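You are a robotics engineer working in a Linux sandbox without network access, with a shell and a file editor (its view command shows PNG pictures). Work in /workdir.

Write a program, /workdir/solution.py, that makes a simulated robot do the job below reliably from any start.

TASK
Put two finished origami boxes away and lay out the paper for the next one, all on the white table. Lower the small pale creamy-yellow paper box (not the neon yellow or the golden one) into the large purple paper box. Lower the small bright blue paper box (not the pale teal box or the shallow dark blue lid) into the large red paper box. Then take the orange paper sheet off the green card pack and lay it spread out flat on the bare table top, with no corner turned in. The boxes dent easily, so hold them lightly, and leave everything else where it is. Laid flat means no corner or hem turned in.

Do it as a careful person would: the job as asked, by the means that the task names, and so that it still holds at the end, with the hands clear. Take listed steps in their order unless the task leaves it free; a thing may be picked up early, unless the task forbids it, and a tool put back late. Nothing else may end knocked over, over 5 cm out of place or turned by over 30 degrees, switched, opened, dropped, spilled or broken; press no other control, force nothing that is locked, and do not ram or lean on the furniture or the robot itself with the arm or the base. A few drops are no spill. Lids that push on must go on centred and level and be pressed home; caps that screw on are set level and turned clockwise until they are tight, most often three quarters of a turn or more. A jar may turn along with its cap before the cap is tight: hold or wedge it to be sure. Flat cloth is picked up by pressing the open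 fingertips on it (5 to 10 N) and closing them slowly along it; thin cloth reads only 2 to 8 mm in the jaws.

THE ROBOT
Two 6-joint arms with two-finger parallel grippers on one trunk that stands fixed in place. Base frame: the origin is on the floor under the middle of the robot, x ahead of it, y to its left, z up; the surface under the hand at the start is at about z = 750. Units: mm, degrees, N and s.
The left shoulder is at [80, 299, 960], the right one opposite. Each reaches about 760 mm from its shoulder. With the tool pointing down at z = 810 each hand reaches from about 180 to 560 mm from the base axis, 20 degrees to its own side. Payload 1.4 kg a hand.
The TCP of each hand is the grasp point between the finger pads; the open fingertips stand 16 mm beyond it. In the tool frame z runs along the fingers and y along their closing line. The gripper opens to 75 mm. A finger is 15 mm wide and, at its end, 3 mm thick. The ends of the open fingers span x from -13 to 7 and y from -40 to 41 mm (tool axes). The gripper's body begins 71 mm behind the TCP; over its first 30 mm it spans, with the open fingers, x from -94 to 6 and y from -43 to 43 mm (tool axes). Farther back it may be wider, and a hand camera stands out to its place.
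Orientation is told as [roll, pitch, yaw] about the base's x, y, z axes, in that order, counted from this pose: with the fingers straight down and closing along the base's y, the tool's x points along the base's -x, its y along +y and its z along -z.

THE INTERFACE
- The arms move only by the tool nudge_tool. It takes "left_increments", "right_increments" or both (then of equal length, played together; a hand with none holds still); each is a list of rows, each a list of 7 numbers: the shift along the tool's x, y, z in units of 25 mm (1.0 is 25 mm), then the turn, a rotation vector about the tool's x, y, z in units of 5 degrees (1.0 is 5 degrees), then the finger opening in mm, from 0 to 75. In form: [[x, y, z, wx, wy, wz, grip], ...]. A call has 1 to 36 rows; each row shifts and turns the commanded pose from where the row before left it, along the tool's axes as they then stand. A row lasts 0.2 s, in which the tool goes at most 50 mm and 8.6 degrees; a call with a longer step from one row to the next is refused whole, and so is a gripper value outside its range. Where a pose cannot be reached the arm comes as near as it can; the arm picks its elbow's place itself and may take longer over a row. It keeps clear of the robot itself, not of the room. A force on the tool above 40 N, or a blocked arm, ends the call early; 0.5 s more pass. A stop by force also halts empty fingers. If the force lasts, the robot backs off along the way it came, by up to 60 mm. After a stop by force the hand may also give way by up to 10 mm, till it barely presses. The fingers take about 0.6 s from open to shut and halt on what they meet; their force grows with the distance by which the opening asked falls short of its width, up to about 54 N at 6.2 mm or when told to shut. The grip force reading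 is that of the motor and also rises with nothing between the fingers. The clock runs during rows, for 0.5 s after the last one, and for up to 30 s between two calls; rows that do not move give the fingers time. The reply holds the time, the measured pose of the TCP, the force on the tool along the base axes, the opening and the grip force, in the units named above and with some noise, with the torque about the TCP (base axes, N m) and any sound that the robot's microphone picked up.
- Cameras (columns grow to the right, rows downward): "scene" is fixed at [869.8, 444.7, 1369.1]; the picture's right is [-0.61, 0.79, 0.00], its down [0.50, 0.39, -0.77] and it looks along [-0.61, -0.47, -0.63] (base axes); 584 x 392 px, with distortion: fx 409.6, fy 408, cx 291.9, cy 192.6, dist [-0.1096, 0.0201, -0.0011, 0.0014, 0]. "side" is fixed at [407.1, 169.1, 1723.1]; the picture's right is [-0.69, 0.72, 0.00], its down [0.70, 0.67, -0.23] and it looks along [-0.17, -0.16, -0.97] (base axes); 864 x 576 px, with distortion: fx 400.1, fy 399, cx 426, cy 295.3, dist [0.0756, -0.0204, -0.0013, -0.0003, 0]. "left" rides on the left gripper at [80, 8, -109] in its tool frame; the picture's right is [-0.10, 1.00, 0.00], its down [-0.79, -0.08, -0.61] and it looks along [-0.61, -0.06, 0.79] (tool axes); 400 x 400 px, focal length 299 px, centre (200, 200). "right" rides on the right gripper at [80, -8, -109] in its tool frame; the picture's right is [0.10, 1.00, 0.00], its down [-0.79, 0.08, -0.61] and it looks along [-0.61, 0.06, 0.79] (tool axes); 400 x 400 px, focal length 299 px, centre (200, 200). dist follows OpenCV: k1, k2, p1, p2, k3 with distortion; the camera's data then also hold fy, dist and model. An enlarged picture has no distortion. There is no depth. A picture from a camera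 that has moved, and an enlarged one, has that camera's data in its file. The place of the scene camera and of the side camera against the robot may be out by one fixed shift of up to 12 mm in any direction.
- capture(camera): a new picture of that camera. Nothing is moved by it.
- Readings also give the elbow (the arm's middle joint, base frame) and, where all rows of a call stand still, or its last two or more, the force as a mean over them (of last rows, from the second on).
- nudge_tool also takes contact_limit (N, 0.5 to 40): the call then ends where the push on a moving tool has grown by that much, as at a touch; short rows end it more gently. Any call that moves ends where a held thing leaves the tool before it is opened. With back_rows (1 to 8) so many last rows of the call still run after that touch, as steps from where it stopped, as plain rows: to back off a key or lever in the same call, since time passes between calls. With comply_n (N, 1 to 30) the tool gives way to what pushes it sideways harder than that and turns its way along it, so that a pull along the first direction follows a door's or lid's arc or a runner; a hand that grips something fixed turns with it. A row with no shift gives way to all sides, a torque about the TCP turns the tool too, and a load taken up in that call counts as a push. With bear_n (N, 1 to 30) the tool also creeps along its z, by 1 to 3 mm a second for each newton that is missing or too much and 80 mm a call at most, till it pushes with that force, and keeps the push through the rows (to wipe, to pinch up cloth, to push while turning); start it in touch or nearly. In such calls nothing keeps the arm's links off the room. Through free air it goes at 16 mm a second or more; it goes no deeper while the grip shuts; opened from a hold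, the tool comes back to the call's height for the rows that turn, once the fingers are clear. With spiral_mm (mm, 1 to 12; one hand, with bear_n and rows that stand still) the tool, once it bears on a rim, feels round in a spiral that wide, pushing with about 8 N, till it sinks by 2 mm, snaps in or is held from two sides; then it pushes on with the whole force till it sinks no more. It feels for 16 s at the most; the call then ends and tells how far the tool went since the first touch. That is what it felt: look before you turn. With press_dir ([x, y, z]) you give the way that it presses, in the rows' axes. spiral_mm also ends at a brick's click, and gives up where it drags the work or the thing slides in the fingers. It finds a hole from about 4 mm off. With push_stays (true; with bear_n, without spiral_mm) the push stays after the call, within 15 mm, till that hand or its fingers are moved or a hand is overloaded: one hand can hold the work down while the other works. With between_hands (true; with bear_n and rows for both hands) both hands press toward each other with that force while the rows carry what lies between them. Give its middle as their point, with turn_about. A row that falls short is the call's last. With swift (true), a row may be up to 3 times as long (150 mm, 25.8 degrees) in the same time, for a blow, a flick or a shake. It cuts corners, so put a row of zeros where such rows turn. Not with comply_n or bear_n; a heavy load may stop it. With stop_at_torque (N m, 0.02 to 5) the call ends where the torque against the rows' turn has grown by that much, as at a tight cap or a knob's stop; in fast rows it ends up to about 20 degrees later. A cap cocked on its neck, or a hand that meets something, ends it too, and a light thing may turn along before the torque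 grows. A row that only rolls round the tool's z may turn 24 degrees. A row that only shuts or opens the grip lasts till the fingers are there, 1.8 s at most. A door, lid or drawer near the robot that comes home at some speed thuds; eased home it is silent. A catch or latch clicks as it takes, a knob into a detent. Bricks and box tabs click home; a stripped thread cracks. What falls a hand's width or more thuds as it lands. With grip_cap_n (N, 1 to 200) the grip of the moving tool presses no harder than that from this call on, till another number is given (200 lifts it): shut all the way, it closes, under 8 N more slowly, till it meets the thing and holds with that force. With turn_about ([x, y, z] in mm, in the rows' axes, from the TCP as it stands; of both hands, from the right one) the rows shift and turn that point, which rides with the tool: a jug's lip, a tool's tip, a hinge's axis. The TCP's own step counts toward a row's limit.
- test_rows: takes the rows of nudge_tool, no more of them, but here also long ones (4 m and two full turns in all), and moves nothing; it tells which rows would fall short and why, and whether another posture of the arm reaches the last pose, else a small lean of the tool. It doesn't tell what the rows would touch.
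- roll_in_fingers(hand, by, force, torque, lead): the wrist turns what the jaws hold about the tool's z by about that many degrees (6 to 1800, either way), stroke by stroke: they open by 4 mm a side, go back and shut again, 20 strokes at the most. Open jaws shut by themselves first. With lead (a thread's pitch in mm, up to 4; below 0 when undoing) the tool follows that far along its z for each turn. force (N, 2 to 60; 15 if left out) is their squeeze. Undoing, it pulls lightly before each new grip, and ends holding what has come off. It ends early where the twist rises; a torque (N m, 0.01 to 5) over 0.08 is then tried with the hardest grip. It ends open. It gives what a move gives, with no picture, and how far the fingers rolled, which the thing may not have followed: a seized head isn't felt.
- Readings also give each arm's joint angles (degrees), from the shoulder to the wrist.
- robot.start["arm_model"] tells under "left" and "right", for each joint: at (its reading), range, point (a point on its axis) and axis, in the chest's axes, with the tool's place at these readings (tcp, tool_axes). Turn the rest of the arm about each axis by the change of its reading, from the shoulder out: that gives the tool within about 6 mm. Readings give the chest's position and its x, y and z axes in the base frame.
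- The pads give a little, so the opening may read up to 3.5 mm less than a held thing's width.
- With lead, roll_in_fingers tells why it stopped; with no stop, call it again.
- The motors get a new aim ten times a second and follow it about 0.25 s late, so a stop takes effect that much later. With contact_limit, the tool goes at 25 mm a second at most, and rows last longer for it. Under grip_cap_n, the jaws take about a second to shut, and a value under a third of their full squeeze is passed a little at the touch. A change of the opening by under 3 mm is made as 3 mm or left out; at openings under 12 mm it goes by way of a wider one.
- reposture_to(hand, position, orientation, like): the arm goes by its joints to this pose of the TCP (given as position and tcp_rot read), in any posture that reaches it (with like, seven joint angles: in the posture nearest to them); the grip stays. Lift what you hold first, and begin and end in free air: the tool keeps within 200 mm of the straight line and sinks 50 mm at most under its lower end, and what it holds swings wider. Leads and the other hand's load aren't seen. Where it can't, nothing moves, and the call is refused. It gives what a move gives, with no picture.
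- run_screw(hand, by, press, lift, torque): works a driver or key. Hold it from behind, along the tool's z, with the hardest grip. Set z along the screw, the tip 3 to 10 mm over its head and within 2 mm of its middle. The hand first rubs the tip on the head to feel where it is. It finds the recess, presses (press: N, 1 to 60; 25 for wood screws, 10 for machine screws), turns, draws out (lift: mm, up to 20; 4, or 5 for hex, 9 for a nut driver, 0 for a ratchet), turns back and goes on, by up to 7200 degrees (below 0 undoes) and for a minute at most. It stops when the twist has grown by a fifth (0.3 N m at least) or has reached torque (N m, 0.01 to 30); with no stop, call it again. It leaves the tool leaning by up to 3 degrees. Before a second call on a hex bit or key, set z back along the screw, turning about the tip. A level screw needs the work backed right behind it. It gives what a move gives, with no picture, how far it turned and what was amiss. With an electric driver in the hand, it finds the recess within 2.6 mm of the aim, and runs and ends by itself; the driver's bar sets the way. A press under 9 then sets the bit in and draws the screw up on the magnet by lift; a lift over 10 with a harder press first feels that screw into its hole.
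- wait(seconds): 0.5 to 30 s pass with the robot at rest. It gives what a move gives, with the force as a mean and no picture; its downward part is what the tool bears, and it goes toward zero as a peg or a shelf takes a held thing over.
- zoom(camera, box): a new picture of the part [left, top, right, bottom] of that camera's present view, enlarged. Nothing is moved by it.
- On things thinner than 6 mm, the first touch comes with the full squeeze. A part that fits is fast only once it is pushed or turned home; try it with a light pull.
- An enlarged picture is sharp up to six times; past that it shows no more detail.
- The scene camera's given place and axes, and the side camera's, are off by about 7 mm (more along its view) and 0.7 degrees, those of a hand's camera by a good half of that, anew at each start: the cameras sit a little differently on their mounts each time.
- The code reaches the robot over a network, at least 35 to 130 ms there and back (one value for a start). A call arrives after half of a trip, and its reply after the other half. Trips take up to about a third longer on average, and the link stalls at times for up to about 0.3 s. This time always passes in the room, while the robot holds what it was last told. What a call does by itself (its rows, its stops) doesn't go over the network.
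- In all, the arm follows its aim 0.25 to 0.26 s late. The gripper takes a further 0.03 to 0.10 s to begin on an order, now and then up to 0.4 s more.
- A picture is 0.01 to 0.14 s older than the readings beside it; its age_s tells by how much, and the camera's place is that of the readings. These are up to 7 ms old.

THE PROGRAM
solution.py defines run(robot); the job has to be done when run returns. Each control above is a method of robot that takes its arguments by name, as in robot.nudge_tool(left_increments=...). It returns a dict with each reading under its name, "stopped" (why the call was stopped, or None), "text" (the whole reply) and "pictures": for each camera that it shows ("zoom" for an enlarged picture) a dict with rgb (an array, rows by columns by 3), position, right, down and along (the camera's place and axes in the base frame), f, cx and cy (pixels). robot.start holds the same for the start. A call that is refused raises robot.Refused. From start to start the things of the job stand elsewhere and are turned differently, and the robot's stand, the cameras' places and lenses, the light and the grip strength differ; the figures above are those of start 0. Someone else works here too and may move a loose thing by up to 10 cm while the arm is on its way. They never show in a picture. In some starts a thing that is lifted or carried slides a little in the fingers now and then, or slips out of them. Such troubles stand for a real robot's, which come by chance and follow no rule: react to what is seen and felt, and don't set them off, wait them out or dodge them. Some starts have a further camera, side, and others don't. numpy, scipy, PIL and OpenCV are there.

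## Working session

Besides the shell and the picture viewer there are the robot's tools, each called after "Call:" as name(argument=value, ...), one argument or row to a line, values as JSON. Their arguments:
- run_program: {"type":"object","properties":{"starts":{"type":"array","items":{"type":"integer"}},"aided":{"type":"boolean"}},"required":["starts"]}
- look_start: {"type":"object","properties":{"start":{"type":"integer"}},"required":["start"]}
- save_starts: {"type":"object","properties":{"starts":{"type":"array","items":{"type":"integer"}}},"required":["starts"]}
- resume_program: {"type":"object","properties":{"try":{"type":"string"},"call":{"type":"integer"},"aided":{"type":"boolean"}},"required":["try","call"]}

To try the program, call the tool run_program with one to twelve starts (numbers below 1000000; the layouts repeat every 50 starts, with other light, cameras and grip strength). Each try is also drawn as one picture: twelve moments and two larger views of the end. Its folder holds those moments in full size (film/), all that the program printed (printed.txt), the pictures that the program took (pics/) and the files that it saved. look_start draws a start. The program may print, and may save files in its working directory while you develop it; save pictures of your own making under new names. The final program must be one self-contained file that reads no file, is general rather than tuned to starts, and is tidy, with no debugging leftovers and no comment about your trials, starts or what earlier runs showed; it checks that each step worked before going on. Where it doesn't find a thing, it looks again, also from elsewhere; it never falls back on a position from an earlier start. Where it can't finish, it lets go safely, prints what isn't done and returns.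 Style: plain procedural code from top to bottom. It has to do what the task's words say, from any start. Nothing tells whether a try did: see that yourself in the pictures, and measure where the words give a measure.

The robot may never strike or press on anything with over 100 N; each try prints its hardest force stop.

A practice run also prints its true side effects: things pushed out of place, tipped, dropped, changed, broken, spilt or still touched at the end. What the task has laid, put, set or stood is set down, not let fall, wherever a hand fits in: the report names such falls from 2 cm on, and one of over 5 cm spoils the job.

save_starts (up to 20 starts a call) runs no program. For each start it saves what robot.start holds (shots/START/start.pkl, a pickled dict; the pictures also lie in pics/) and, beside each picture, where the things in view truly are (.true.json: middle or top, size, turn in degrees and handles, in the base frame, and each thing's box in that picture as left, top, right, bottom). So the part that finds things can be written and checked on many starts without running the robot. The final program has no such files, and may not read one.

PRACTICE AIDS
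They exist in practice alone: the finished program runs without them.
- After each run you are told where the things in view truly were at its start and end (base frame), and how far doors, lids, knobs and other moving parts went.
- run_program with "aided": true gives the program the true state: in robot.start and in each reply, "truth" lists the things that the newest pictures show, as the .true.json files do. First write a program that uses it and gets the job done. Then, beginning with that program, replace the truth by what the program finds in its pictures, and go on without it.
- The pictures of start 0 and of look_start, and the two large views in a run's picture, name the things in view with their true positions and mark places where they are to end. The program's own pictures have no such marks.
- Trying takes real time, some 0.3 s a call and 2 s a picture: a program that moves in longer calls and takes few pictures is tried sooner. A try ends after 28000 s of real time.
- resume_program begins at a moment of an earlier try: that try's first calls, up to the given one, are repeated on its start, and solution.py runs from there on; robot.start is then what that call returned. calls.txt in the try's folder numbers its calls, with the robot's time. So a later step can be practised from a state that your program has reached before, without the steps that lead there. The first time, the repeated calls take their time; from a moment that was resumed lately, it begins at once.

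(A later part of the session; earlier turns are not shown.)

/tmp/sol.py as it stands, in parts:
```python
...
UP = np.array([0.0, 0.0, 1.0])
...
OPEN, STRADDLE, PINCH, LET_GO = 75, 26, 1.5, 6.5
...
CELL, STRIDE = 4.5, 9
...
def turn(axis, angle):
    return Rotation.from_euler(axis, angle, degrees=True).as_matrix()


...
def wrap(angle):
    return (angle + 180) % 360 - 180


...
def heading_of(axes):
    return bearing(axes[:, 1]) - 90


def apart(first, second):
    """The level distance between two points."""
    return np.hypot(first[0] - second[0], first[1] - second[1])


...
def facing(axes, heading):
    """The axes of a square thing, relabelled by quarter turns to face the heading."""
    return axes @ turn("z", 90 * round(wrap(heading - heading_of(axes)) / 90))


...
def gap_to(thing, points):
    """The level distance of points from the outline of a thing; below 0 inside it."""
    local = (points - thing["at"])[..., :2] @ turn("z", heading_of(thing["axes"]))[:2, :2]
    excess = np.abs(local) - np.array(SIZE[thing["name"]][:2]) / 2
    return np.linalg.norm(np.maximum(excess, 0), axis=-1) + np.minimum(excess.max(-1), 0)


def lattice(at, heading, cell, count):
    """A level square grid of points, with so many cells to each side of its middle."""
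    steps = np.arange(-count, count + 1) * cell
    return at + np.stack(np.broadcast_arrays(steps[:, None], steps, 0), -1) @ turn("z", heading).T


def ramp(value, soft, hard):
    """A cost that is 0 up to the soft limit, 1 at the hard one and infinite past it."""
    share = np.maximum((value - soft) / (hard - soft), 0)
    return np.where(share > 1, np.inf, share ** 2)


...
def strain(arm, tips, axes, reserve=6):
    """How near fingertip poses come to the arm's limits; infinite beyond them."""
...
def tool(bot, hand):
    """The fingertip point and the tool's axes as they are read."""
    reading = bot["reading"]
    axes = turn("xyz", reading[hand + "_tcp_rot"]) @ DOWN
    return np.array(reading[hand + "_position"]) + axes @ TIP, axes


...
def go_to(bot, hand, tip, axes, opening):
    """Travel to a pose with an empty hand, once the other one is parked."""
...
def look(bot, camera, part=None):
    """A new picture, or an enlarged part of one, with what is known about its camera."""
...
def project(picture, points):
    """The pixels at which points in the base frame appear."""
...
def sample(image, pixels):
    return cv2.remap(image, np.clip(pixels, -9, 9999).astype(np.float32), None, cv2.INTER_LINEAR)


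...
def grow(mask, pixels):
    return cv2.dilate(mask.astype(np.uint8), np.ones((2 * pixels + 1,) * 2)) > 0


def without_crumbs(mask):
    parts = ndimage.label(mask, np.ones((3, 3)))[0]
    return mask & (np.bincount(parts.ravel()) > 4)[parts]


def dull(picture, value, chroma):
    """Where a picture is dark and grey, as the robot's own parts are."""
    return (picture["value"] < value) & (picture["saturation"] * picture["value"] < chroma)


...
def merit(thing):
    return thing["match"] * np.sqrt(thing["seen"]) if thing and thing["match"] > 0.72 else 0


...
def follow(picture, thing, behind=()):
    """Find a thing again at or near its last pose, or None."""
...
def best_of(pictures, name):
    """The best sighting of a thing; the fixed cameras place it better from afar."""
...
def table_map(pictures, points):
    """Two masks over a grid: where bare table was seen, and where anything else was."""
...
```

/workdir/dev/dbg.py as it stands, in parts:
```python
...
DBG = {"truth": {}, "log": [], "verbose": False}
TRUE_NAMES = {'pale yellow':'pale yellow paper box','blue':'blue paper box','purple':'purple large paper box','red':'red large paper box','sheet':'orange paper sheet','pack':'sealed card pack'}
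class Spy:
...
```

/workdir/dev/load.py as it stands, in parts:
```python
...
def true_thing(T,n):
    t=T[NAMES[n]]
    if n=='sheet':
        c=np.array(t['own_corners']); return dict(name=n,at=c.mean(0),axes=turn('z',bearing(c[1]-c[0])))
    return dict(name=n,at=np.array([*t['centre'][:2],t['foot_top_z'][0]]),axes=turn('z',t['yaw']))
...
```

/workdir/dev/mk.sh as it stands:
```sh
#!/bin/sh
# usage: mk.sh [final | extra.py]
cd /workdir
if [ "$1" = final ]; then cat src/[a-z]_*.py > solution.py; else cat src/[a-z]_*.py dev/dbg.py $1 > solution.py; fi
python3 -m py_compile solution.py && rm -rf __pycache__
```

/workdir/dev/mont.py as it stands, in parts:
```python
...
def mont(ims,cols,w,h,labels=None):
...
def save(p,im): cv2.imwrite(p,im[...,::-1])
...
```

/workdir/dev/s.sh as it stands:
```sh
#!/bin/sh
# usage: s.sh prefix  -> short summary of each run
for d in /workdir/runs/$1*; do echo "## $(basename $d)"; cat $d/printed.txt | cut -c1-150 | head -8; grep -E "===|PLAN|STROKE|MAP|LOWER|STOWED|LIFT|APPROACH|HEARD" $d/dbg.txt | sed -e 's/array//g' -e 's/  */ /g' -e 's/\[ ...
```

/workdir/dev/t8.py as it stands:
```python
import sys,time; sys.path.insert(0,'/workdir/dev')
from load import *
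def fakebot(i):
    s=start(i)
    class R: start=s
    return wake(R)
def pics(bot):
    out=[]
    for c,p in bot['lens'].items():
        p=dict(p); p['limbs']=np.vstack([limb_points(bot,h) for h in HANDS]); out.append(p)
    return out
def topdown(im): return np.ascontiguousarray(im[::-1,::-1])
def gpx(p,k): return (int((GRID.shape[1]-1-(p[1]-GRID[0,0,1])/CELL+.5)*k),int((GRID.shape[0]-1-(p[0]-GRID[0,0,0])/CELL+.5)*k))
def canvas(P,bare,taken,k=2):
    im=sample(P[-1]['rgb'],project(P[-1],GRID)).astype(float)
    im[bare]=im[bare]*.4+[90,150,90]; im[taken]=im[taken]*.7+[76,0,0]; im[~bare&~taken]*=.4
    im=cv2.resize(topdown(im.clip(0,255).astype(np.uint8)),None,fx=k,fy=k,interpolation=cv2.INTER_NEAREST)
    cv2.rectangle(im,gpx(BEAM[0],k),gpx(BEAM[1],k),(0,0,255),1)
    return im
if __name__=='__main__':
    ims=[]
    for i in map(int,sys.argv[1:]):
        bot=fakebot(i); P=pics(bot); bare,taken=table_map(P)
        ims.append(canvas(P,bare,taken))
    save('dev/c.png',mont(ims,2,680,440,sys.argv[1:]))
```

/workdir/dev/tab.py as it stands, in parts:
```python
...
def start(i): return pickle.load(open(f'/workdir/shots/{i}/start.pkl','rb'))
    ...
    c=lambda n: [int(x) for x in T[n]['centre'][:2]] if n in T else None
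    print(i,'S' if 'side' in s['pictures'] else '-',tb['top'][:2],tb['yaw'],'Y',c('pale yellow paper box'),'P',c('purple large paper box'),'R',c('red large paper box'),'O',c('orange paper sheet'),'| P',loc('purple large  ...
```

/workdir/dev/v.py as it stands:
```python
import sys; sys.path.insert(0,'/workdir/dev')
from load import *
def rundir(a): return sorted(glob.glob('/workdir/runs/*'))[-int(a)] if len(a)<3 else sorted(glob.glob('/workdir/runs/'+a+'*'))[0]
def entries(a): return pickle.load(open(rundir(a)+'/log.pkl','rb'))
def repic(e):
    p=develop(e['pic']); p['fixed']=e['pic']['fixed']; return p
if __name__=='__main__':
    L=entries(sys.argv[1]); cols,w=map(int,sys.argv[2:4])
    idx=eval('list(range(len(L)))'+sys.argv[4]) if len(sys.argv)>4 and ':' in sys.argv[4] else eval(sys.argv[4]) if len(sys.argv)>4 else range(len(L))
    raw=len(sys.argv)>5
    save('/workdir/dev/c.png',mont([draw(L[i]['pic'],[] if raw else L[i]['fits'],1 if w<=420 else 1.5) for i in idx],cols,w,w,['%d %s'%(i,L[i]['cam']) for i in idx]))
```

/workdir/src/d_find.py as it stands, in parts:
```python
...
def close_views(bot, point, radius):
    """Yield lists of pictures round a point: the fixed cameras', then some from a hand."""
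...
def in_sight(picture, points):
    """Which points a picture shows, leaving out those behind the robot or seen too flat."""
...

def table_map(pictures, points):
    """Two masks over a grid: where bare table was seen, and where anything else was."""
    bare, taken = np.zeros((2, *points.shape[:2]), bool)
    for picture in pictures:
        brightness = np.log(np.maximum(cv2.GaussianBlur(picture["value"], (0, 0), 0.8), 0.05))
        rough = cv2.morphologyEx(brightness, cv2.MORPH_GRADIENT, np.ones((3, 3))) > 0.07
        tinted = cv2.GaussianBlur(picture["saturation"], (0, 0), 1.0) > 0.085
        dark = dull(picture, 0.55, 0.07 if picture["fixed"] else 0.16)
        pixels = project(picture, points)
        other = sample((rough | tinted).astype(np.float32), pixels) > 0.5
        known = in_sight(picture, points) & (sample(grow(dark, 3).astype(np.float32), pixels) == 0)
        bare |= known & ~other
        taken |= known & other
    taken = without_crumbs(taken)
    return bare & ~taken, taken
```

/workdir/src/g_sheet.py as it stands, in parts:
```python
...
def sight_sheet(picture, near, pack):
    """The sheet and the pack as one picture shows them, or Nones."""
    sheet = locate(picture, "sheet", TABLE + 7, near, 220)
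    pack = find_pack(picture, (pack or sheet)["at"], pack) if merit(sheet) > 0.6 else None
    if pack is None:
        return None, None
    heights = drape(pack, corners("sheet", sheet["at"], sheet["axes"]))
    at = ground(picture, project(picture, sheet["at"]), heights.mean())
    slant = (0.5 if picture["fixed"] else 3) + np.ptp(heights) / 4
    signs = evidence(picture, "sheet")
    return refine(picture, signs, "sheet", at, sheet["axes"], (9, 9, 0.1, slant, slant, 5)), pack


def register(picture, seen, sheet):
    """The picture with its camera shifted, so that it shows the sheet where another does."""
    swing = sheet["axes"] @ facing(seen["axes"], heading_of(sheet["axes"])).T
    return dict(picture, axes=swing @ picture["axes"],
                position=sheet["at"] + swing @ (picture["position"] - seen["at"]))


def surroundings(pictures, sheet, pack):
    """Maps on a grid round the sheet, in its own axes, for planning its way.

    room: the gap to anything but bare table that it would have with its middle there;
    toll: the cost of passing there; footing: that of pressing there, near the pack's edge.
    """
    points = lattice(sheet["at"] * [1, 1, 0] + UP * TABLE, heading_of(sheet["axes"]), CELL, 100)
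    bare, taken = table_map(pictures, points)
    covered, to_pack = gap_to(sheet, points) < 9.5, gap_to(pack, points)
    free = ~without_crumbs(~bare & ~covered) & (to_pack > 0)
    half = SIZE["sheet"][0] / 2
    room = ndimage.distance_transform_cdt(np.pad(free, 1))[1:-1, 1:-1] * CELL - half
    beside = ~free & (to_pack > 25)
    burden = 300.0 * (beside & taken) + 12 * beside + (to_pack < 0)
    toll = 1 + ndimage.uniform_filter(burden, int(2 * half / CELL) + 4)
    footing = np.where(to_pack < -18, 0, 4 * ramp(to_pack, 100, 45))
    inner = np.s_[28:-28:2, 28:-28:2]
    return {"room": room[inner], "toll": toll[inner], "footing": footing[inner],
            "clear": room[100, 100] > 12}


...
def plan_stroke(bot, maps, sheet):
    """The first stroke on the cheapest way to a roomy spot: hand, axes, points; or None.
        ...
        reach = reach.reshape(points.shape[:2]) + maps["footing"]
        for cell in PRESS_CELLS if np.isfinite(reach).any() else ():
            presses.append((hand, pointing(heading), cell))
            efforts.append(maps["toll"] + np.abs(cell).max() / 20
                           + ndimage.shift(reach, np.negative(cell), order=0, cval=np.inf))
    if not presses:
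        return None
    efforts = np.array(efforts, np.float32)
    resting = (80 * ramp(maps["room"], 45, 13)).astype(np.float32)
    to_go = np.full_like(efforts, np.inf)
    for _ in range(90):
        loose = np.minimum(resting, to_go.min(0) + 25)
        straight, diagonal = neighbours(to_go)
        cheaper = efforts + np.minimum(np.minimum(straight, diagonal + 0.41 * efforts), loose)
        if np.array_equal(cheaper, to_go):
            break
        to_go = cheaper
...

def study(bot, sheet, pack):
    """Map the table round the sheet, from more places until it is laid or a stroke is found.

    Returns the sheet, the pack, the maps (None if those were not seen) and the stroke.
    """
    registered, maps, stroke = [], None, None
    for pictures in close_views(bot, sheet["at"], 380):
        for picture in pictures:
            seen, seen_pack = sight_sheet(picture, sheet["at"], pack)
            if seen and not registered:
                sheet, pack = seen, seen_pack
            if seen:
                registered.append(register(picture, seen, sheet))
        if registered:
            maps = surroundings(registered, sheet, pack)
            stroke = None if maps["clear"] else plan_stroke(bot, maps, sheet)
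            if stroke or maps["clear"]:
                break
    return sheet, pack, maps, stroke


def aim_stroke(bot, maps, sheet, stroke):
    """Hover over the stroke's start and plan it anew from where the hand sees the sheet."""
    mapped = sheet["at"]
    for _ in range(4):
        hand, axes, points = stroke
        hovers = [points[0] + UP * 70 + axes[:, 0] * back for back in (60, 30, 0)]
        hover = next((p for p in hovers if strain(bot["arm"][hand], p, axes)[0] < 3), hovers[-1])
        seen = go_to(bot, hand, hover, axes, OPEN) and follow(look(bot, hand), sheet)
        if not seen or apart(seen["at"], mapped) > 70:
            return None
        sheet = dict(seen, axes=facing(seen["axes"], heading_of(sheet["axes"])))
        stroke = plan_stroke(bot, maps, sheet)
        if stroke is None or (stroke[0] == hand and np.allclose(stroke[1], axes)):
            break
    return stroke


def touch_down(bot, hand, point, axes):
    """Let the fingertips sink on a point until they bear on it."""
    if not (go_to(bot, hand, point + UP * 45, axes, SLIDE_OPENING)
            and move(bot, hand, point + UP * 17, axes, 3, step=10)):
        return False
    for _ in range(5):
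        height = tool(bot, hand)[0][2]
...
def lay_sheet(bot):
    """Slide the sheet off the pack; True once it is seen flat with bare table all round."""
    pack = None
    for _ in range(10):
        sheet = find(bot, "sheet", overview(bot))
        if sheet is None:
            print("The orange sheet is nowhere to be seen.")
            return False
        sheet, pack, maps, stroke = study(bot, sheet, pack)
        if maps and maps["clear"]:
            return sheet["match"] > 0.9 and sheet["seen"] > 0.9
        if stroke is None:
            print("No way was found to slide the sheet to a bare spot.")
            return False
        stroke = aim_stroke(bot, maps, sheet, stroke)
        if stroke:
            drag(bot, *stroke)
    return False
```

```bash
cd /workdir && dev/s.sh 022
```

```text
## 022_start102
Not done: the orange sheet does not lie flat on the bare table.
4|8 PLAN pale yellow left h 26 side -1 lean 28 cost 0.41 ('purple', ([392.7, 283.7, 758.2]));23|32 APPROACH True True;28|38 LIFT ok;45|59 LOWER True held;54|69 STOWED True;54|69 === STOW pale yellow True;56|69 PLAN blue left h -65 side -1 lean 18 cost 0.13 ('red', ([291.6, 153. , 755.4]));65|84 APPROACH True True;94|116 LIFT ok;105|130 LOWER True held;115|145 STOWED True;115|145 === STOW blue True;119|145 MAP clear False room -75.0 best 64.5;119|145 STROKE ('right', -45, ([417.3, -23.1, 762.5]), ([ 419.4, -167.3, 762.5]), 17);122|156 STROKE ('right', -45, ([407. , -18.3, 762.3]), ([ 405.6, -162.5, 762.3]), 17);140|187 MAP clear False room -30.0 best 69.0;140|187 STROKE ('right', -45, ([ 328.2, -271.1, 755.9]), ([ 337.5, -369.7, 755.9]), 12);143|195 STROKE ('right', -45, ([ 316. , -268.8, 757.3]), ([ 322.5, -367.6, 757.3]), 12);160|223 MAP clear True room 51.0 best 73.5;160|223 === SHEET False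;
## 022_start107
No way was found to slide the sheet to a bare spot.
Not done: the orange sheet does not lie flat on the bare table.
4|9 PLAN pale yellow right h -21 side -1 lean 18 cost 0.22 ('purple', ([413.7, 60.4, 752.4]));14|23 APPROACH True True;24|49 LIFT ok;47|76 LOWER True held;66|110 STOWED True;66|110 === STOW pale yellow True;69|116 PLAN blue right h 71 side 1 lean 12 cost 0.07 ('red', ([ 429.4, -101.3, 750.5]));81|133 APPROACH True True;85|139 LIFT ok;95|151 LOWER True held;109|171 STOWED True;109|171 === STOW blue True;114|177 MAP clear False room -75.0 best 15.0;114|177 STROKE ('right', -90, ([ 247.1, -281.7, 762.4]), ([ 250.5, -332.5, 762.4]), 5);117|185 STROKE ('right', -90, ([ 222.6, -254.9, 760. ]), ([ 226.2, -350.5, 760. ]), 10);132|215 MAP clear False room -75.0 best 19.5;132|215 STROKE ('right', 0, ([ 202.5, -479.9, 755.1]), ([ 260.6, -577.8, 755.1]), 13);135|222 STROKE ('right', 0, ([ 200.8, -487.5, 759.9]), ([ 247.4, -591.3, 759.9]), 13);155|258 MAP clear False room 6.0 best 10.5;155|258 STROKE None;157|263 MAP clear False room 6.0 best 10.5;157|263 STROKE None;159|272 MAP clear False room 6.0 best 10.5;159|272 STROKE None;159|272 === SHEET False;
## 022_start109
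No way was found to slide the sheet to a bare spot.
Not done: the orange sheet does not lie flat on the bare table.
4|9 PLAN pale yellow right h -20 side -1 lean 32 cost 0.41 ('purple', ([498.5, 62. , 757.1]));14|22 APPROACH True True;18|27 LIFT ok;37|50 LOWER True held;47|65 STOWED True;47|65 === STOW pale yellow True;49|65 PLAN blue right h -19 side -1 lean 18 cost 0.13 ('red', ([394.7, 6.2, 748.4]));59|81 APPROACH True True;63|86 LIFT ok;81|107 LOWER True held;91|121 STOWED True;91|121 === STOW blue True;95|121 MAP clear False room -75.0 best 10.5;95|121 STROKE None;97|131 MAP clear False room -75.0 best 10.5;97|131 STROKE None;102|136 MAP clear False room -75.0 best 10.5;102|136 STROKE None;102|136 === SHEET False;
## 022_start119
4|9 PLAN pale yellow right h -21 side -1 lean 36 cost 0.52 ('purple', ([614.7, 14.5, 754.6]));17|26 APPROACH True True;23|38 LIFT ok;26|43 LOWER False held;26|43 LOWER False held;28|43 LOWER False held;28|43 LOWER False held;39|77 LOWER True held;47|89 PLAN pale yellow left h -33 side -1 lean 40 cost 0.64 ('purple', ([636.9, 23.7, 761.6]));52|109 APPROACH True False;52|109 PLAN pale yellow left h -33 side -1 lean 36 cost 0.75 ('purple', ([636.9, 23.7, 761.6]));61|117 APPROACH True True;65|124 LIFT ok;103|179 LOWER True held;122|226 STOWED True;122|226 === STOW pale yellow True;126|233 PLAN blue right h 72 side 1 lean 6 cost 0.02 ('red', ([441.8, -30.2, 750.2]));140|253 APPROACH True True;152|267 LIFT ok;164|282 LOWER True held;174|297 STOWED True;174|297 === STOW blue True;178|297 MAP clear False room -75.0 best 46.5;178|297 STROKE ('right', 45, ([ 218.1, -433.9, 762.5]), ([ 295.3, -346. , 762.5]), 14);184|308 STROKE ('right', 45, ([ 219.5, -410.3, 762. ]), ([ 278.2, -330.5, 762. ]), 12);203|341 MAP clear False room -75.0 best 55.5;203|341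 STROKE ('right', -45, ([ 332.1, -277.3, 756. ]), ([ 421.1, -163.7, 756. ]), 17);206|348 STROKE ('right', -45, ([ 326.3, -287.9, 759.5]), ([ 402.2, -165.2, 759.5]), 17);227|385 MAP clear True room 19.5 best 55.5;227|385 === SHEET True;
```

```bash
cd /workdir && grep sight runs/022_start102/dbg.txt runs/022_start109/dbg.txt runs/022_start107/dbg.txt -h | sed -e 's/  */ /g' | cut -c1-230 | tail -n +5 ; cat > dev/t11.py <<'EOF'
import sys; sys.path.insert(0,'/workdir/dev')
from v import *
ims=[]; lab=[]
for spec in sys.argv[1:]:
  r,ids=spec.split(':'); L=entries(r)
  for i in eval('['+ids+']'):
    e=L[i]; p=repic(e)
    s=[f for f in e['fits'] if f['name']=='sheet']
    if not s: continue
    s=s[-1]; T=e['truth']; c=np.array(T['pale green paper sheet']['centre'],float)*[1,1,0]+UP*750+(s['at']-true_thing(T,'sheet')['at'])*[1,1,0]
    yaw=T['sealed card pack']['yaw']+90
    pts=lattice(c+turn('z',yaw)@[-90,-150,0],yaw,1.5,150)
    px=project(p,pts); im=sample(p['rgb'],px)
    b,t=table_map([p],pts)
    im2=im.astype(float); im2[b]=im2[b]*.4+[90,150,90]; im2[t]=im2[t]*.7+[76,0,0]; im2[~b&~t]*=.4
    ims+= [im,im2.clip(0,255).astype(np.uint8)]; lab+=['%s %d %s'%(r[-3:],i,e['cam']),'']
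save('dev/c.png',mont(ims,4,301,301,lab))
EOF
```

```text
[160|223.1] sight #43 scene sheet [ 366.6 -328.3 750.4] yaw 5 up [-0.9 -0.2] m 0.97 s 0.84 TRUE [358.0, -328.0, 750.0] top 750.0 open 1.0 yaw 5 | pack [368.1 -79.8 750. ] yaw 0 up [-0. 0.] m 0.69 s 0.23 TRUE [360.0, -80.0] yaw 0 t
[160|223.1] sight #43 side sheet [ 366.3 -326.5 750.6] yaw 5 up [-0. 0.5] m 0.98 s 0.99 TRUE [358.0, -328.0, 750.0] top 750.0 open 1.0 yaw 5 | pack [368.1 -79.8 750. ] yaw 0 up [-0. 0.] m 0.69 s 0.23 TRUE [360.0, -80.0] yaw 0 tilt
[95|121.2] sight #33 scene sheet [ 175. -236.2 762.5] yaw -41 up [0.9 2.4] m 0.93 s 0.95 TRUE [198.0, -240.0, 763.0] top 763.0 open 1.0 yaw -41 | pack [ 178.6 -232.4 750. ] yaw 44 up [ 0. -0.] m 0.66 s 0.21 TRUE [198.0, -240.0] ya
[95|121.2] sight #33 side sheet [ 193.4 -239. 762.5] yaw -41 up [-0. 0.3] m 0.89 s 0.85 TRUE [198.0, -240.0, 763.0] top 763.0 open 1.0 yaw -41 | pack [ 192.4 -239.7 750. ] yaw 45 up [-0. -0.] m 0.58 s 0.16 TRUE [198.0, -240.0] yaw
[97|131.0] sight #34 left sheet [ 193.4 -338.4 756.8] yaw 38 up [9.7 6.7] m 0.77 s 0.89 TRUE [198.0, -240.0, 763.0] top 763.0 open 1.0 yaw -41 | pack [ 178.6 -232.4 750. ] yaw 44 up [ 0. -0.] m 0.66 s 0.21 TRUE [198.0, -240.0] yaw
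[102|136.3] sight #35 left None | None
[114|177.6] sight #43 scene sheet [ 198. -310.5 762.4] yaw -41 up [-1.1 -1.2] m 0.96 s 0.88 TRUE [198.0, -311.0, 763.0] top 763.0 open 1.0 yaw -41 | pack [ 197.4 -310.8 750. ] yaw 44 up [-0. -0.] m 0.67 s 0.16 TRUE [198.0, -311.0]
[114|177.6] sight #43 side None | None
[132|215.4] sight #48 scene sheet [ 197.1 -403.7 755.1] yaw -41 up [-0.1 -1.3] m 0.93 s 0.90 TRUE [200.0, -402.0, 760.0] top 764.0 open 1.0 yaw -41 | pack [ 197.4 -310.8 750. ] yaw 44 up [-0. -0.] m 0.67 s 0.16 TRUE [198.0, -311.0
[132|215.4] sight #48 side None | None
[155|258.7] sight #53 scene sheet [ 241.8 -503.6 753. ] yaw -36 up [-2.7 -0.6] m 0.94 s 0.97 TRUE [239.0, -508.0, 750.0] top 750.0 open 1.0 yaw -36 | pack [ 197.4 -310.8 750. ] yaw 44 up [-0. -0.] m 0.67 s 0.16 TRUE [198.0, -311.0
[155|258.7] sight #53 side sheet [ 239.7 -505.8 752.9] yaw -36 up [-1.1 0.6] m 0.89 s 0.53 TRUE [239.0, -508.0, 750.0] top 750.0 open 1.0 yaw -36 | pack [ 197.4 -310.8 750. ] yaw 44 up [-0. -0.] m 0.67 s 0.16 TRUE [198.0, -311.0] 
[157|263.7] sight #54 right sheet [ 245.4 -529.8 752.8] yaw -42 up [0.3 2.2] m 0.96 s 0.95 TRUE [239.0, -508.0, 750.0] top 750.0 open 1.0 yaw -36 | pack [ 220.9 -330.8 750. ] yaw 39 up [0. 0.] m 0.98 s 0.26 TRUE [198.0, -311.0] ya
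[159|272.2] sight #55 right sheet [ 241.9 -508.6 752.4] yaw -43 up [-2. -2.4] m 0.95 s 0.97 TRUE [239.0, -508.0, 750.0] top 750.0 open 1.0 yaw -36 | pack [ 197.4 -310.8 750. ] yaw 44 up [-0. -0.] m 0.67 s 0.16 TRUE [198.0, -311.0]
```

```bash
cd /workdir && python3 dev/t11.py 022_start109:32,33,34 022_start107:52,53,54,55
```

```text
(no output)
```

View /workdir/dev/c.png

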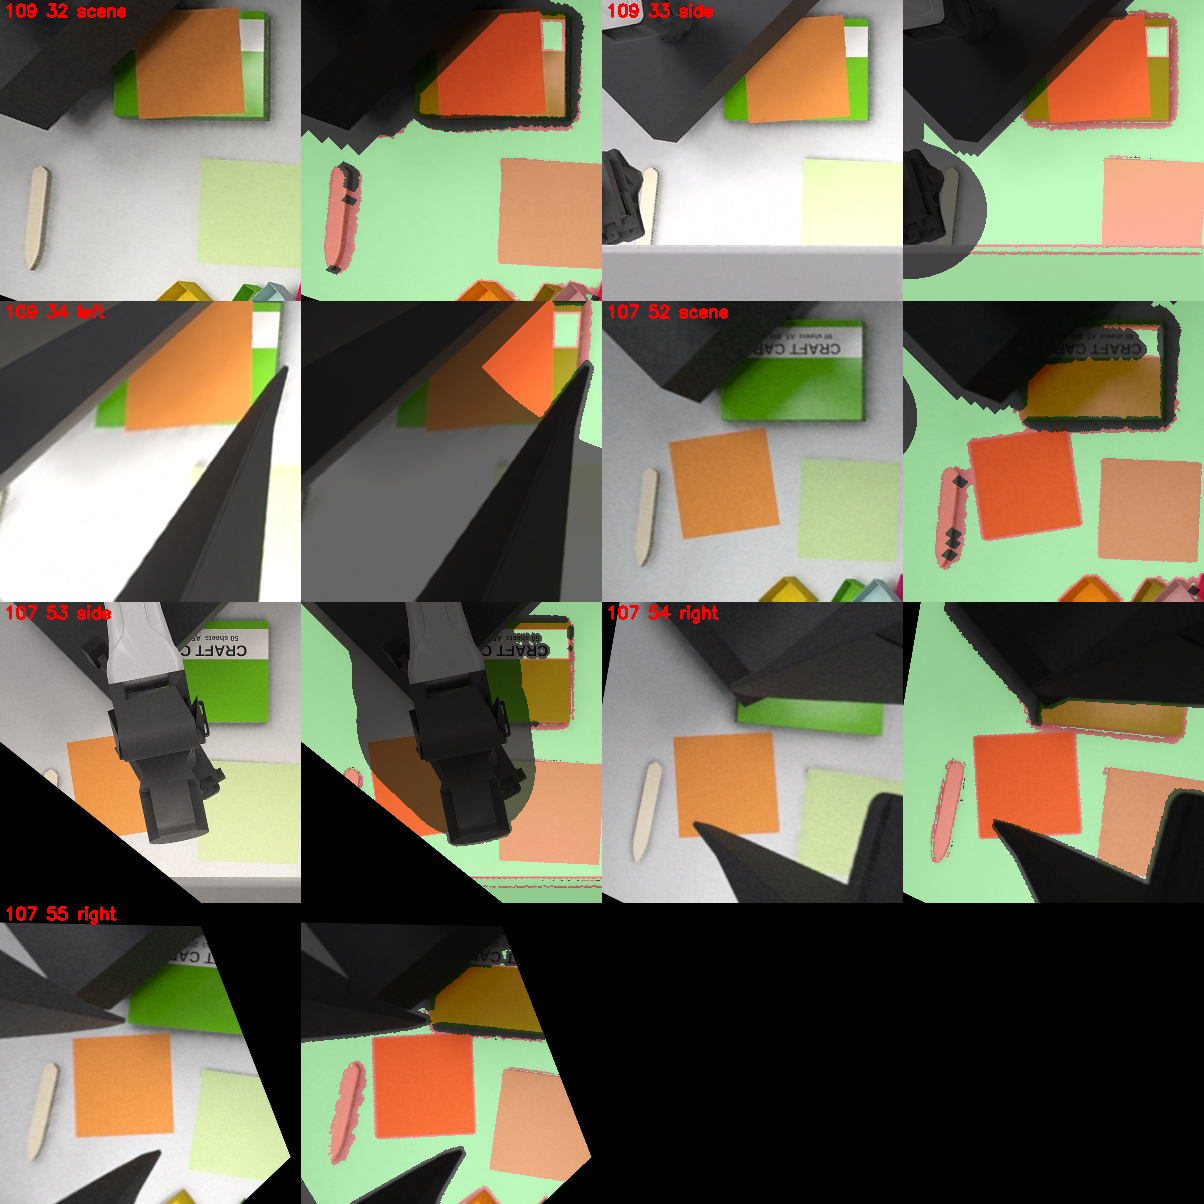

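```bash
cd /workdir && python3 - <<'EOF'
import sys; sys.path.insert(0,'dev')
from v import *
L=entries('022_start109'); L2=entries('022_start107')
i=[k for k,e in enumerate(L) if e['cam']=='side']; j=[k for k,e in enumerate(L2) if e['cam']=='side']
print(L[i[0]]['pic']['position'],L2[j[0]]['pic']['position'])
save('dev/c.png',mont([L[i[0]]['pic']['rgb'],L2[j[0]]['pic']['rgb']],2,640,430,['109','107']))
EOF
```

```text
[ 657.7  -67.7 2035.1] [ 316.3 -457.8 2065. ]
```

View /workdir/dev/c.png

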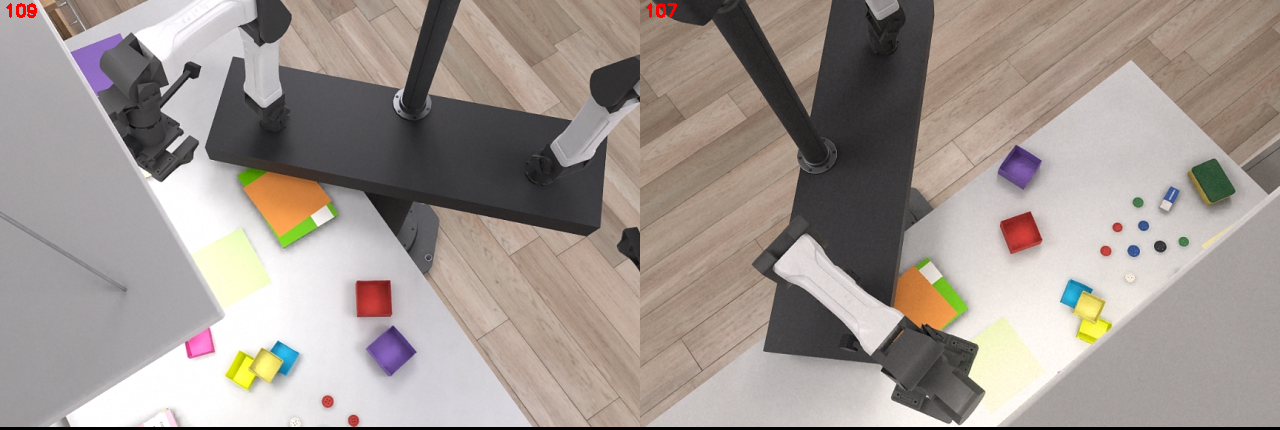

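```bash
cd /workdir && cat > dev/ed.py <<'EOF'
def sub(f,a,b):
    f='/workdir/src/'+f if '/' not in f else f
    s=open(f).read(); assert s.count(a)==1,(f,a,s.count(a)); open(f,'w').write(s.replace(a,b))
def redef(f,name,text):
    """replace top-level def name by text"""
    import re
    f='/workdir/src/'+f; s=open(f).read()
    m=re.search(r'^def %s\(.*?(?=^def |^# ----|\Z)'%name,s,re.S|re.M); assert m,name
    open(f,'w').write(s[:m.start()]+(text.strip('\n')+'\n\n\n' if text.strip() else '')+s[m.end():])
EOF
python3 - <<'EOF'
import sys; sys.path.insert(0,'/workdir/dev')
from ed import *
redef('d_find.py','table_map','''
def table_map(pictures, points):
    """Two masks over a grid: where bare table was seen, and where anything else was.

    The first picture that shows a place decides. Grey edges beside a coloured thing
    are its shadow; elsewhere they belong to something white.
    """
    bare, taken = np.zeros((2, *points.shape[:2]), bool)
    for picture in pictures:
        brightness = np.log(np.maximum(cv2.GaussianBlur(picture["value"], (0, 0), 0.8), 0.05))
        masks = (cv2.morphologyEx(brightness, cv2.MORPH_GRADIENT, np.ones((3, 3))) > 0.07,
                 cv2.GaussianBlur(picture["saturation"], (0, 0), 1.0) > 0.085,
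                 grow(dull(picture, 0.35, 0.07) if picture["fixed"] else dull(picture, 0.5, 0.16), 3))
        pixels = project(picture, points)
        rough, tinted, dark = (sample(mask.astype(np.float32), pixels) > 0.5 for mask in masks)
        tinted = without_crumbs(tinted)
        other = tinted | without_crumbs(rough & ~grow(tinted, 4))
        known = in_sight(picture, points) & ~(dark | bare | taken)
        bare |= known & ~other
        taken |= known & other
    return bare, taken
''')
g='g_sheet.py'
sub(g,'if merit(sheet) > 0.6 else None','if merit(sheet) > 0.7 else None')
redef(g,'study','''
def study(bot, sheet, pack):
    """Map the table round the sheet, from more places until it is laid or a stroke is found.

    Returns the sheet, the pack, the maps (None if those were not seen) and the stroke.
    """
    registered, maps, stroke, spread = [], None, None, False
    for pictures in close_views(bot, sheet["at"], 380):
        for picture in pictures:
            seen, seen_pack = sight_sheet(picture, sheet["at"], pack)
            if seen and not registered:
                sheet, pack = seen, seen_pack
            if seen:
                registered.append(register(picture, seen, sheet))
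                spread |= min(seen["match"], seen["seen"]) > 0.9
        if registered:
            maps = surroundings(registered, sheet, pack)
            maps["laid"] = maps["clear"] and spread
            stroke = None if maps["clear"] else plan_stroke(bot, maps, sheet)
            if stroke or maps["laid"]:
                break
    return sheet, pack, maps, stroke
''')
redef(g,'aim_stroke','''
def aim_stroke(bot, maps, sheet, stroke):
    """Hover over the stroke's start and plan it anew from where the hand sees the sheet.

    The wrist has play, so the sheet's heading is kept and tells how far the hand is turned.
    """
    mapped, heading = sheet["at"], heading_of(sheet["axes"])
    for _ in range(4):
        hand, axes, points = stroke
        hovers = [points[0] + UP * 70 + axes[:, 0] * back for back in (60, 30, 0)]
        hover = next((p for p in hovers if strain(bot["arm"][hand], p, axes)[0] < 3), hovers[-1])
        seen = go_to(bot, hand, hover, axes, OPEN) and follow(look(bot, hand), sheet)
        if not seen:
            return None
        twist, tip = wrap(heading - heading_of(facing(seen["axes"], heading))), tool(bot, hand)[0]
        sheet = dict(sheet, at=tip + turn("z", twist) @ (seen["at"] - tip))
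        if abs(twist) > 14 or apart(sheet["at"], mapped) > 70:
            return None
        stroke = plan_stroke(bot, maps, sheet)
        if stroke is None or (stroke[0] == hand and np.allclose(stroke[1], axes)):
            break
    return stroke
''')
sub(g,'''            return sheet["match"] > 0.9 and sheet["seen"] > 0.9''','''            return maps["laid"]''')
EOF
python3 dev/t9.py scene,side '[0,1,3,5,7,9,11,13,15,19,25,46]' | sed -e 's/sheet.*| //' | cut -c1-200
```

```text
0 r -45 16 1.5s; r -45 13 1.3s; room 42.0
1 r -45 15 1.5s; r -45 13 1.4s; room 46.5
3 r -90 5 1.3s; r -90 5 1.3s; r -90 15 1.4s; room 28.5
5 r -90 13 1.1s; r 90 17 1.0s; room 24.0
7 NO PLAN
9 NO PLAN
11 r -90 4 1.4s; r -90 5 1.4s; r 0 19 2.0s; room 28.5
13 r -90 9 1.4s; r -90 17 1.8s; room 28.5
15 r -90 10 1.5s; r -90 17 1.4s; room 28.5
19 r -90 6 1.4s; r -90 9 1.4s; r -45 17 1.4s; room 37.5
25 r -90 10 1.6s; r -90 19 1.4s; room 15.0
46 r 90 4 1.4s; r 90 3 1.4s; r 90 5 1.4s; r -90 19 1.5s; room 15.0
```

View /workdir/dev/c.png

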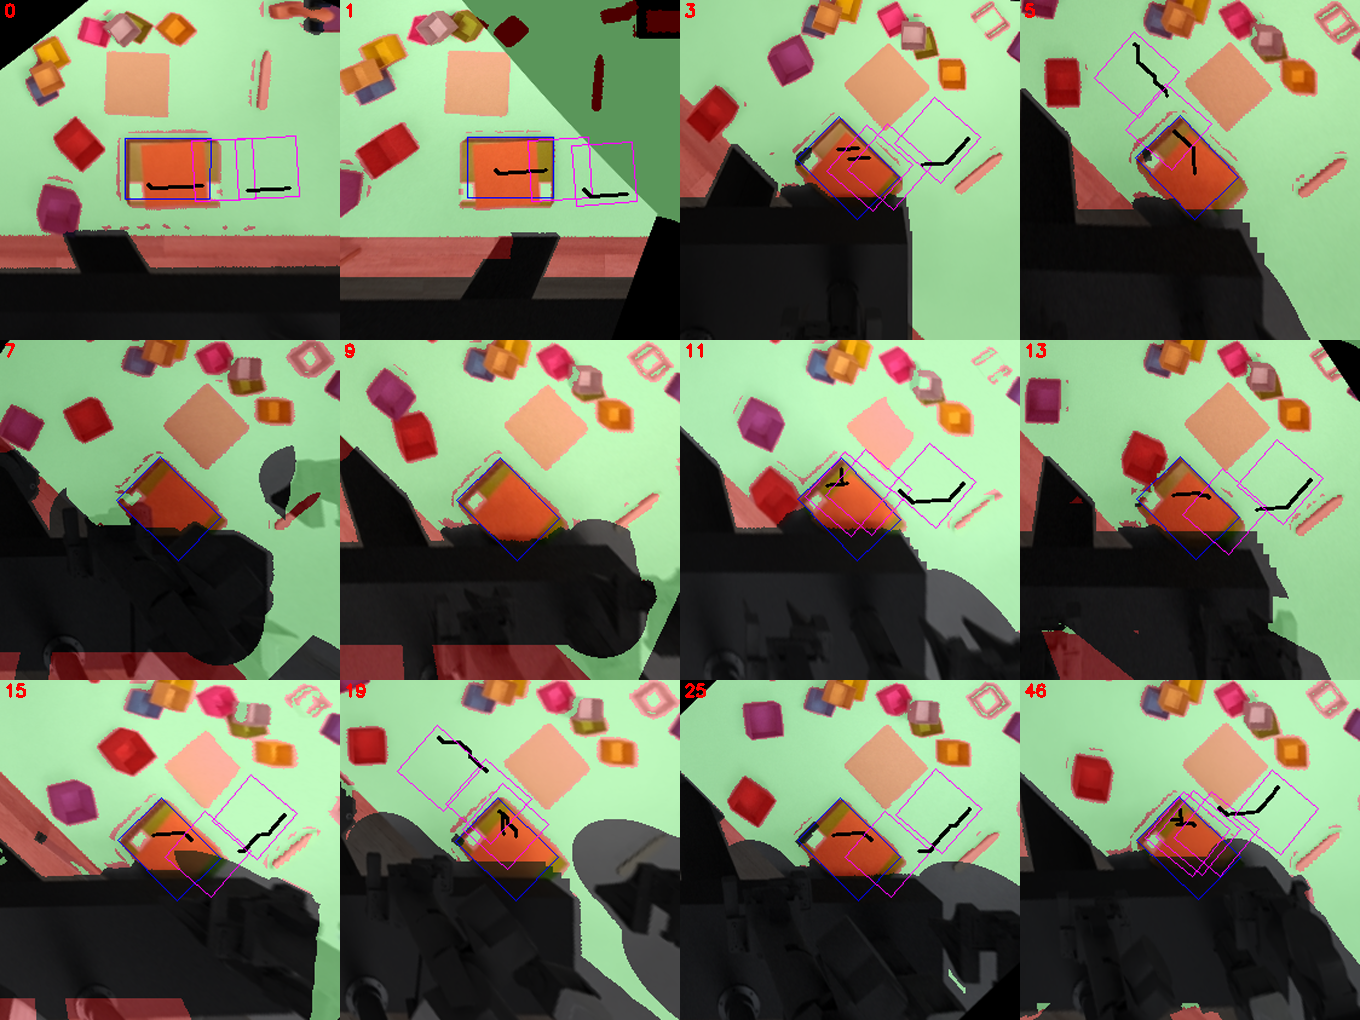

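```bash
cd /workdir && cat > dev/t12.py <<'EOF'
import sys; sys.path.insert(0,'/workdir/dev')
from t8 import *
from v import entries,repic
ims=[];lab=[]
for spec in sys.argv[1:]:
    if ':' in spec:
        r,ids=spec.split(':'); L=entries(r); P=[repic(L[i]) for i in eval('['+ids+']')]; bot=fakebot(int(r.split('start')[1])%50)
    else:
        bot=fakebot(int(spec)); P=pics(bot)
    sheet=best_of(P,'sheet'); R=[]; pack=None
    for p in P:
        s,k=sight_sheet(p,sheet['at'],pack)
        if s and not R: sheet,pack=s,k
        if s: R.append(register(p,s,sheet))
    maps=surroundings(R,sheet,pack); st=plan_stroke(bot,maps,sheet)
    pts=lattice(sheet['at']*[1,1,0]+UP*750,heading_of(sheet['axes']),CELL,100); b,t=table_map(R,pts)
    im=sample(R[0]['rgb'],project(R[0],pts)).astype(float); im[b]=im[b]*.4+[90,150,90]; im[t]=im[t]*.7+[76,0,0]; im[~b&~t]*=.4
    good=np.zeros(b.shape,bool); good[28:-28:2,28:-28:2]=maps['room']>13; im[good]=[0,0,255]
    print(spec,len(R),'best room',maps['room'].max(),'here',maps['room'][36,36],st and (st[0],round(heading_of(st[1])),len(st[2])))
    ims.append(cv2.resize(topdown(im.clip(0,255).astype(np.uint8)),None,fx=2,fy=2,interpolation=cv2.INTER_NEAREST)); lab.append(spec)
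save('dev/c.png',mont(ims,3,402,402,lab))
EOF
python3 dev/t12.py 9 25 46 7 022_start109:32,33 022_start107:52,53
```

```text
9 2 best room 10.5 here -75.0 None
25 1 best room 15.0 here -75.0 ('right', -90, 10)
46 1 best room 15.0 here -75.0 None
7 2 best room -3.0 here -75.0 None
022_start109:32,33 2 best room 24.0 here -75.0 ('right', 90, 5)
022_start107:52,53 1 best room 15.0 here 10.5 ('right', -135, 2)
```

View /workdir/dev/c.png

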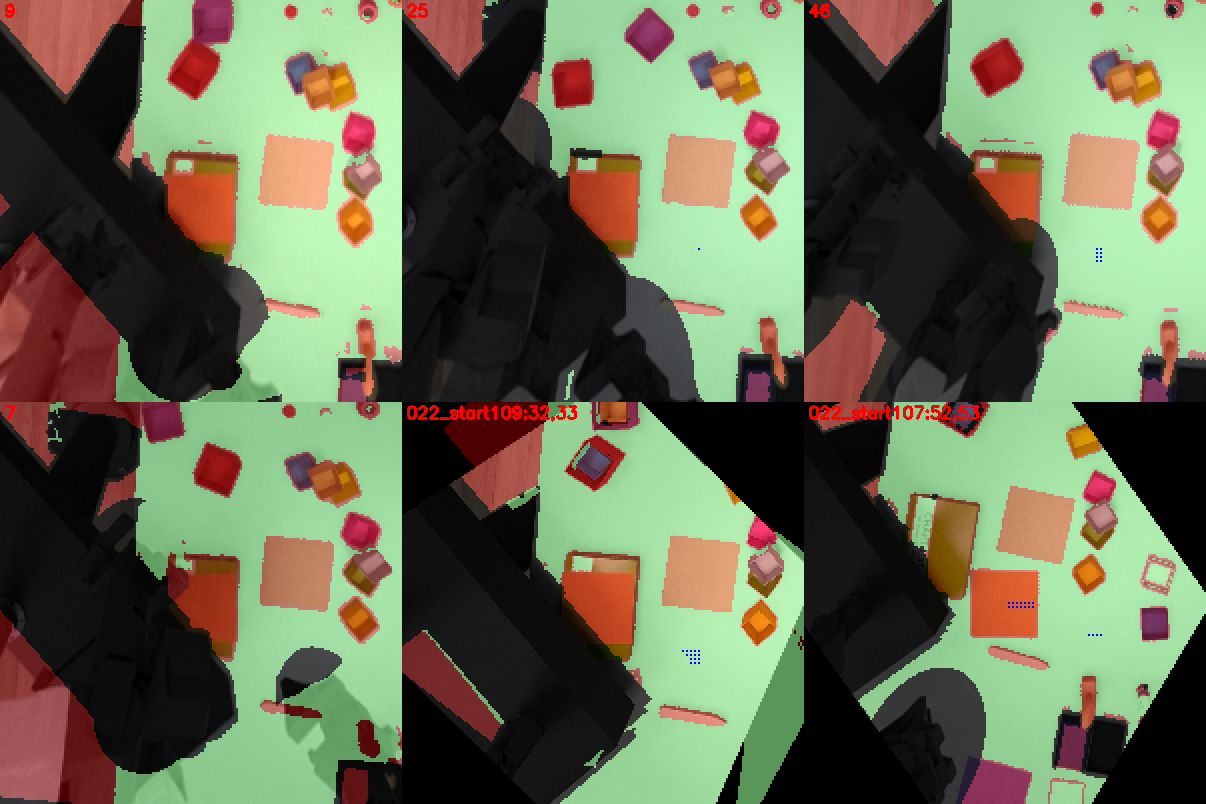

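```bash
cd /workdir && python3 - <<'EOF'
import sys; sys.path.insert(0,'/workdir/dev')
from ed import *
g='g_sheet.py'
sub(g,'gap_to(sheet, points) < 9.5','gap_to(sheet, points) < 5.5')
sub(g,'room[100, 100] > 12','room[100, 100] > 9')
sub(g,'80 * ramp(maps["room"], 45, 13)','100 * ramp(maps["room"], 45, 9)')
EOF
python3 dev/t12.py 9 46 022_start107:52,53 022_start102:42,43 016_start1:43,44 016_start1:48,49; sh dev/mk.sh
```

```text
9 2 best room 10.5 here -75.0 ('right', 90, 7)
46 1 best room 15.0 here -75.0 None
022_start107:52,53 1 best room 15.0 here 6.0 ('right', -135, 2)
022_start102:42,43 2 best room 73.5 here -12.0 ('right', -90, 7)Traceback (most recent call last):
  File "/workdir/dev/t12.py", line 15, in <module>
    maps=surroundings(R,sheet,pack); st=plan_stroke(bot,maps,sheet)
  File "/tmp/sol.py", line 1060, in surroundings
    covered, to_pack = gap_to(sheet, points) < 5.5, gap_to(pack, points)
                                                    ~~~~~~^^^^^^^^^^^^^^
  File "/tmp/sol.py", line 113, in gap_to
    local = (points - thing["at"])[..., :2] @ turn("z", heading_of(thing["axes"]))[:2, :2]
                      ~~~~~^^^^^^
TypeError: 'NoneType' object is not subscriptable
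```

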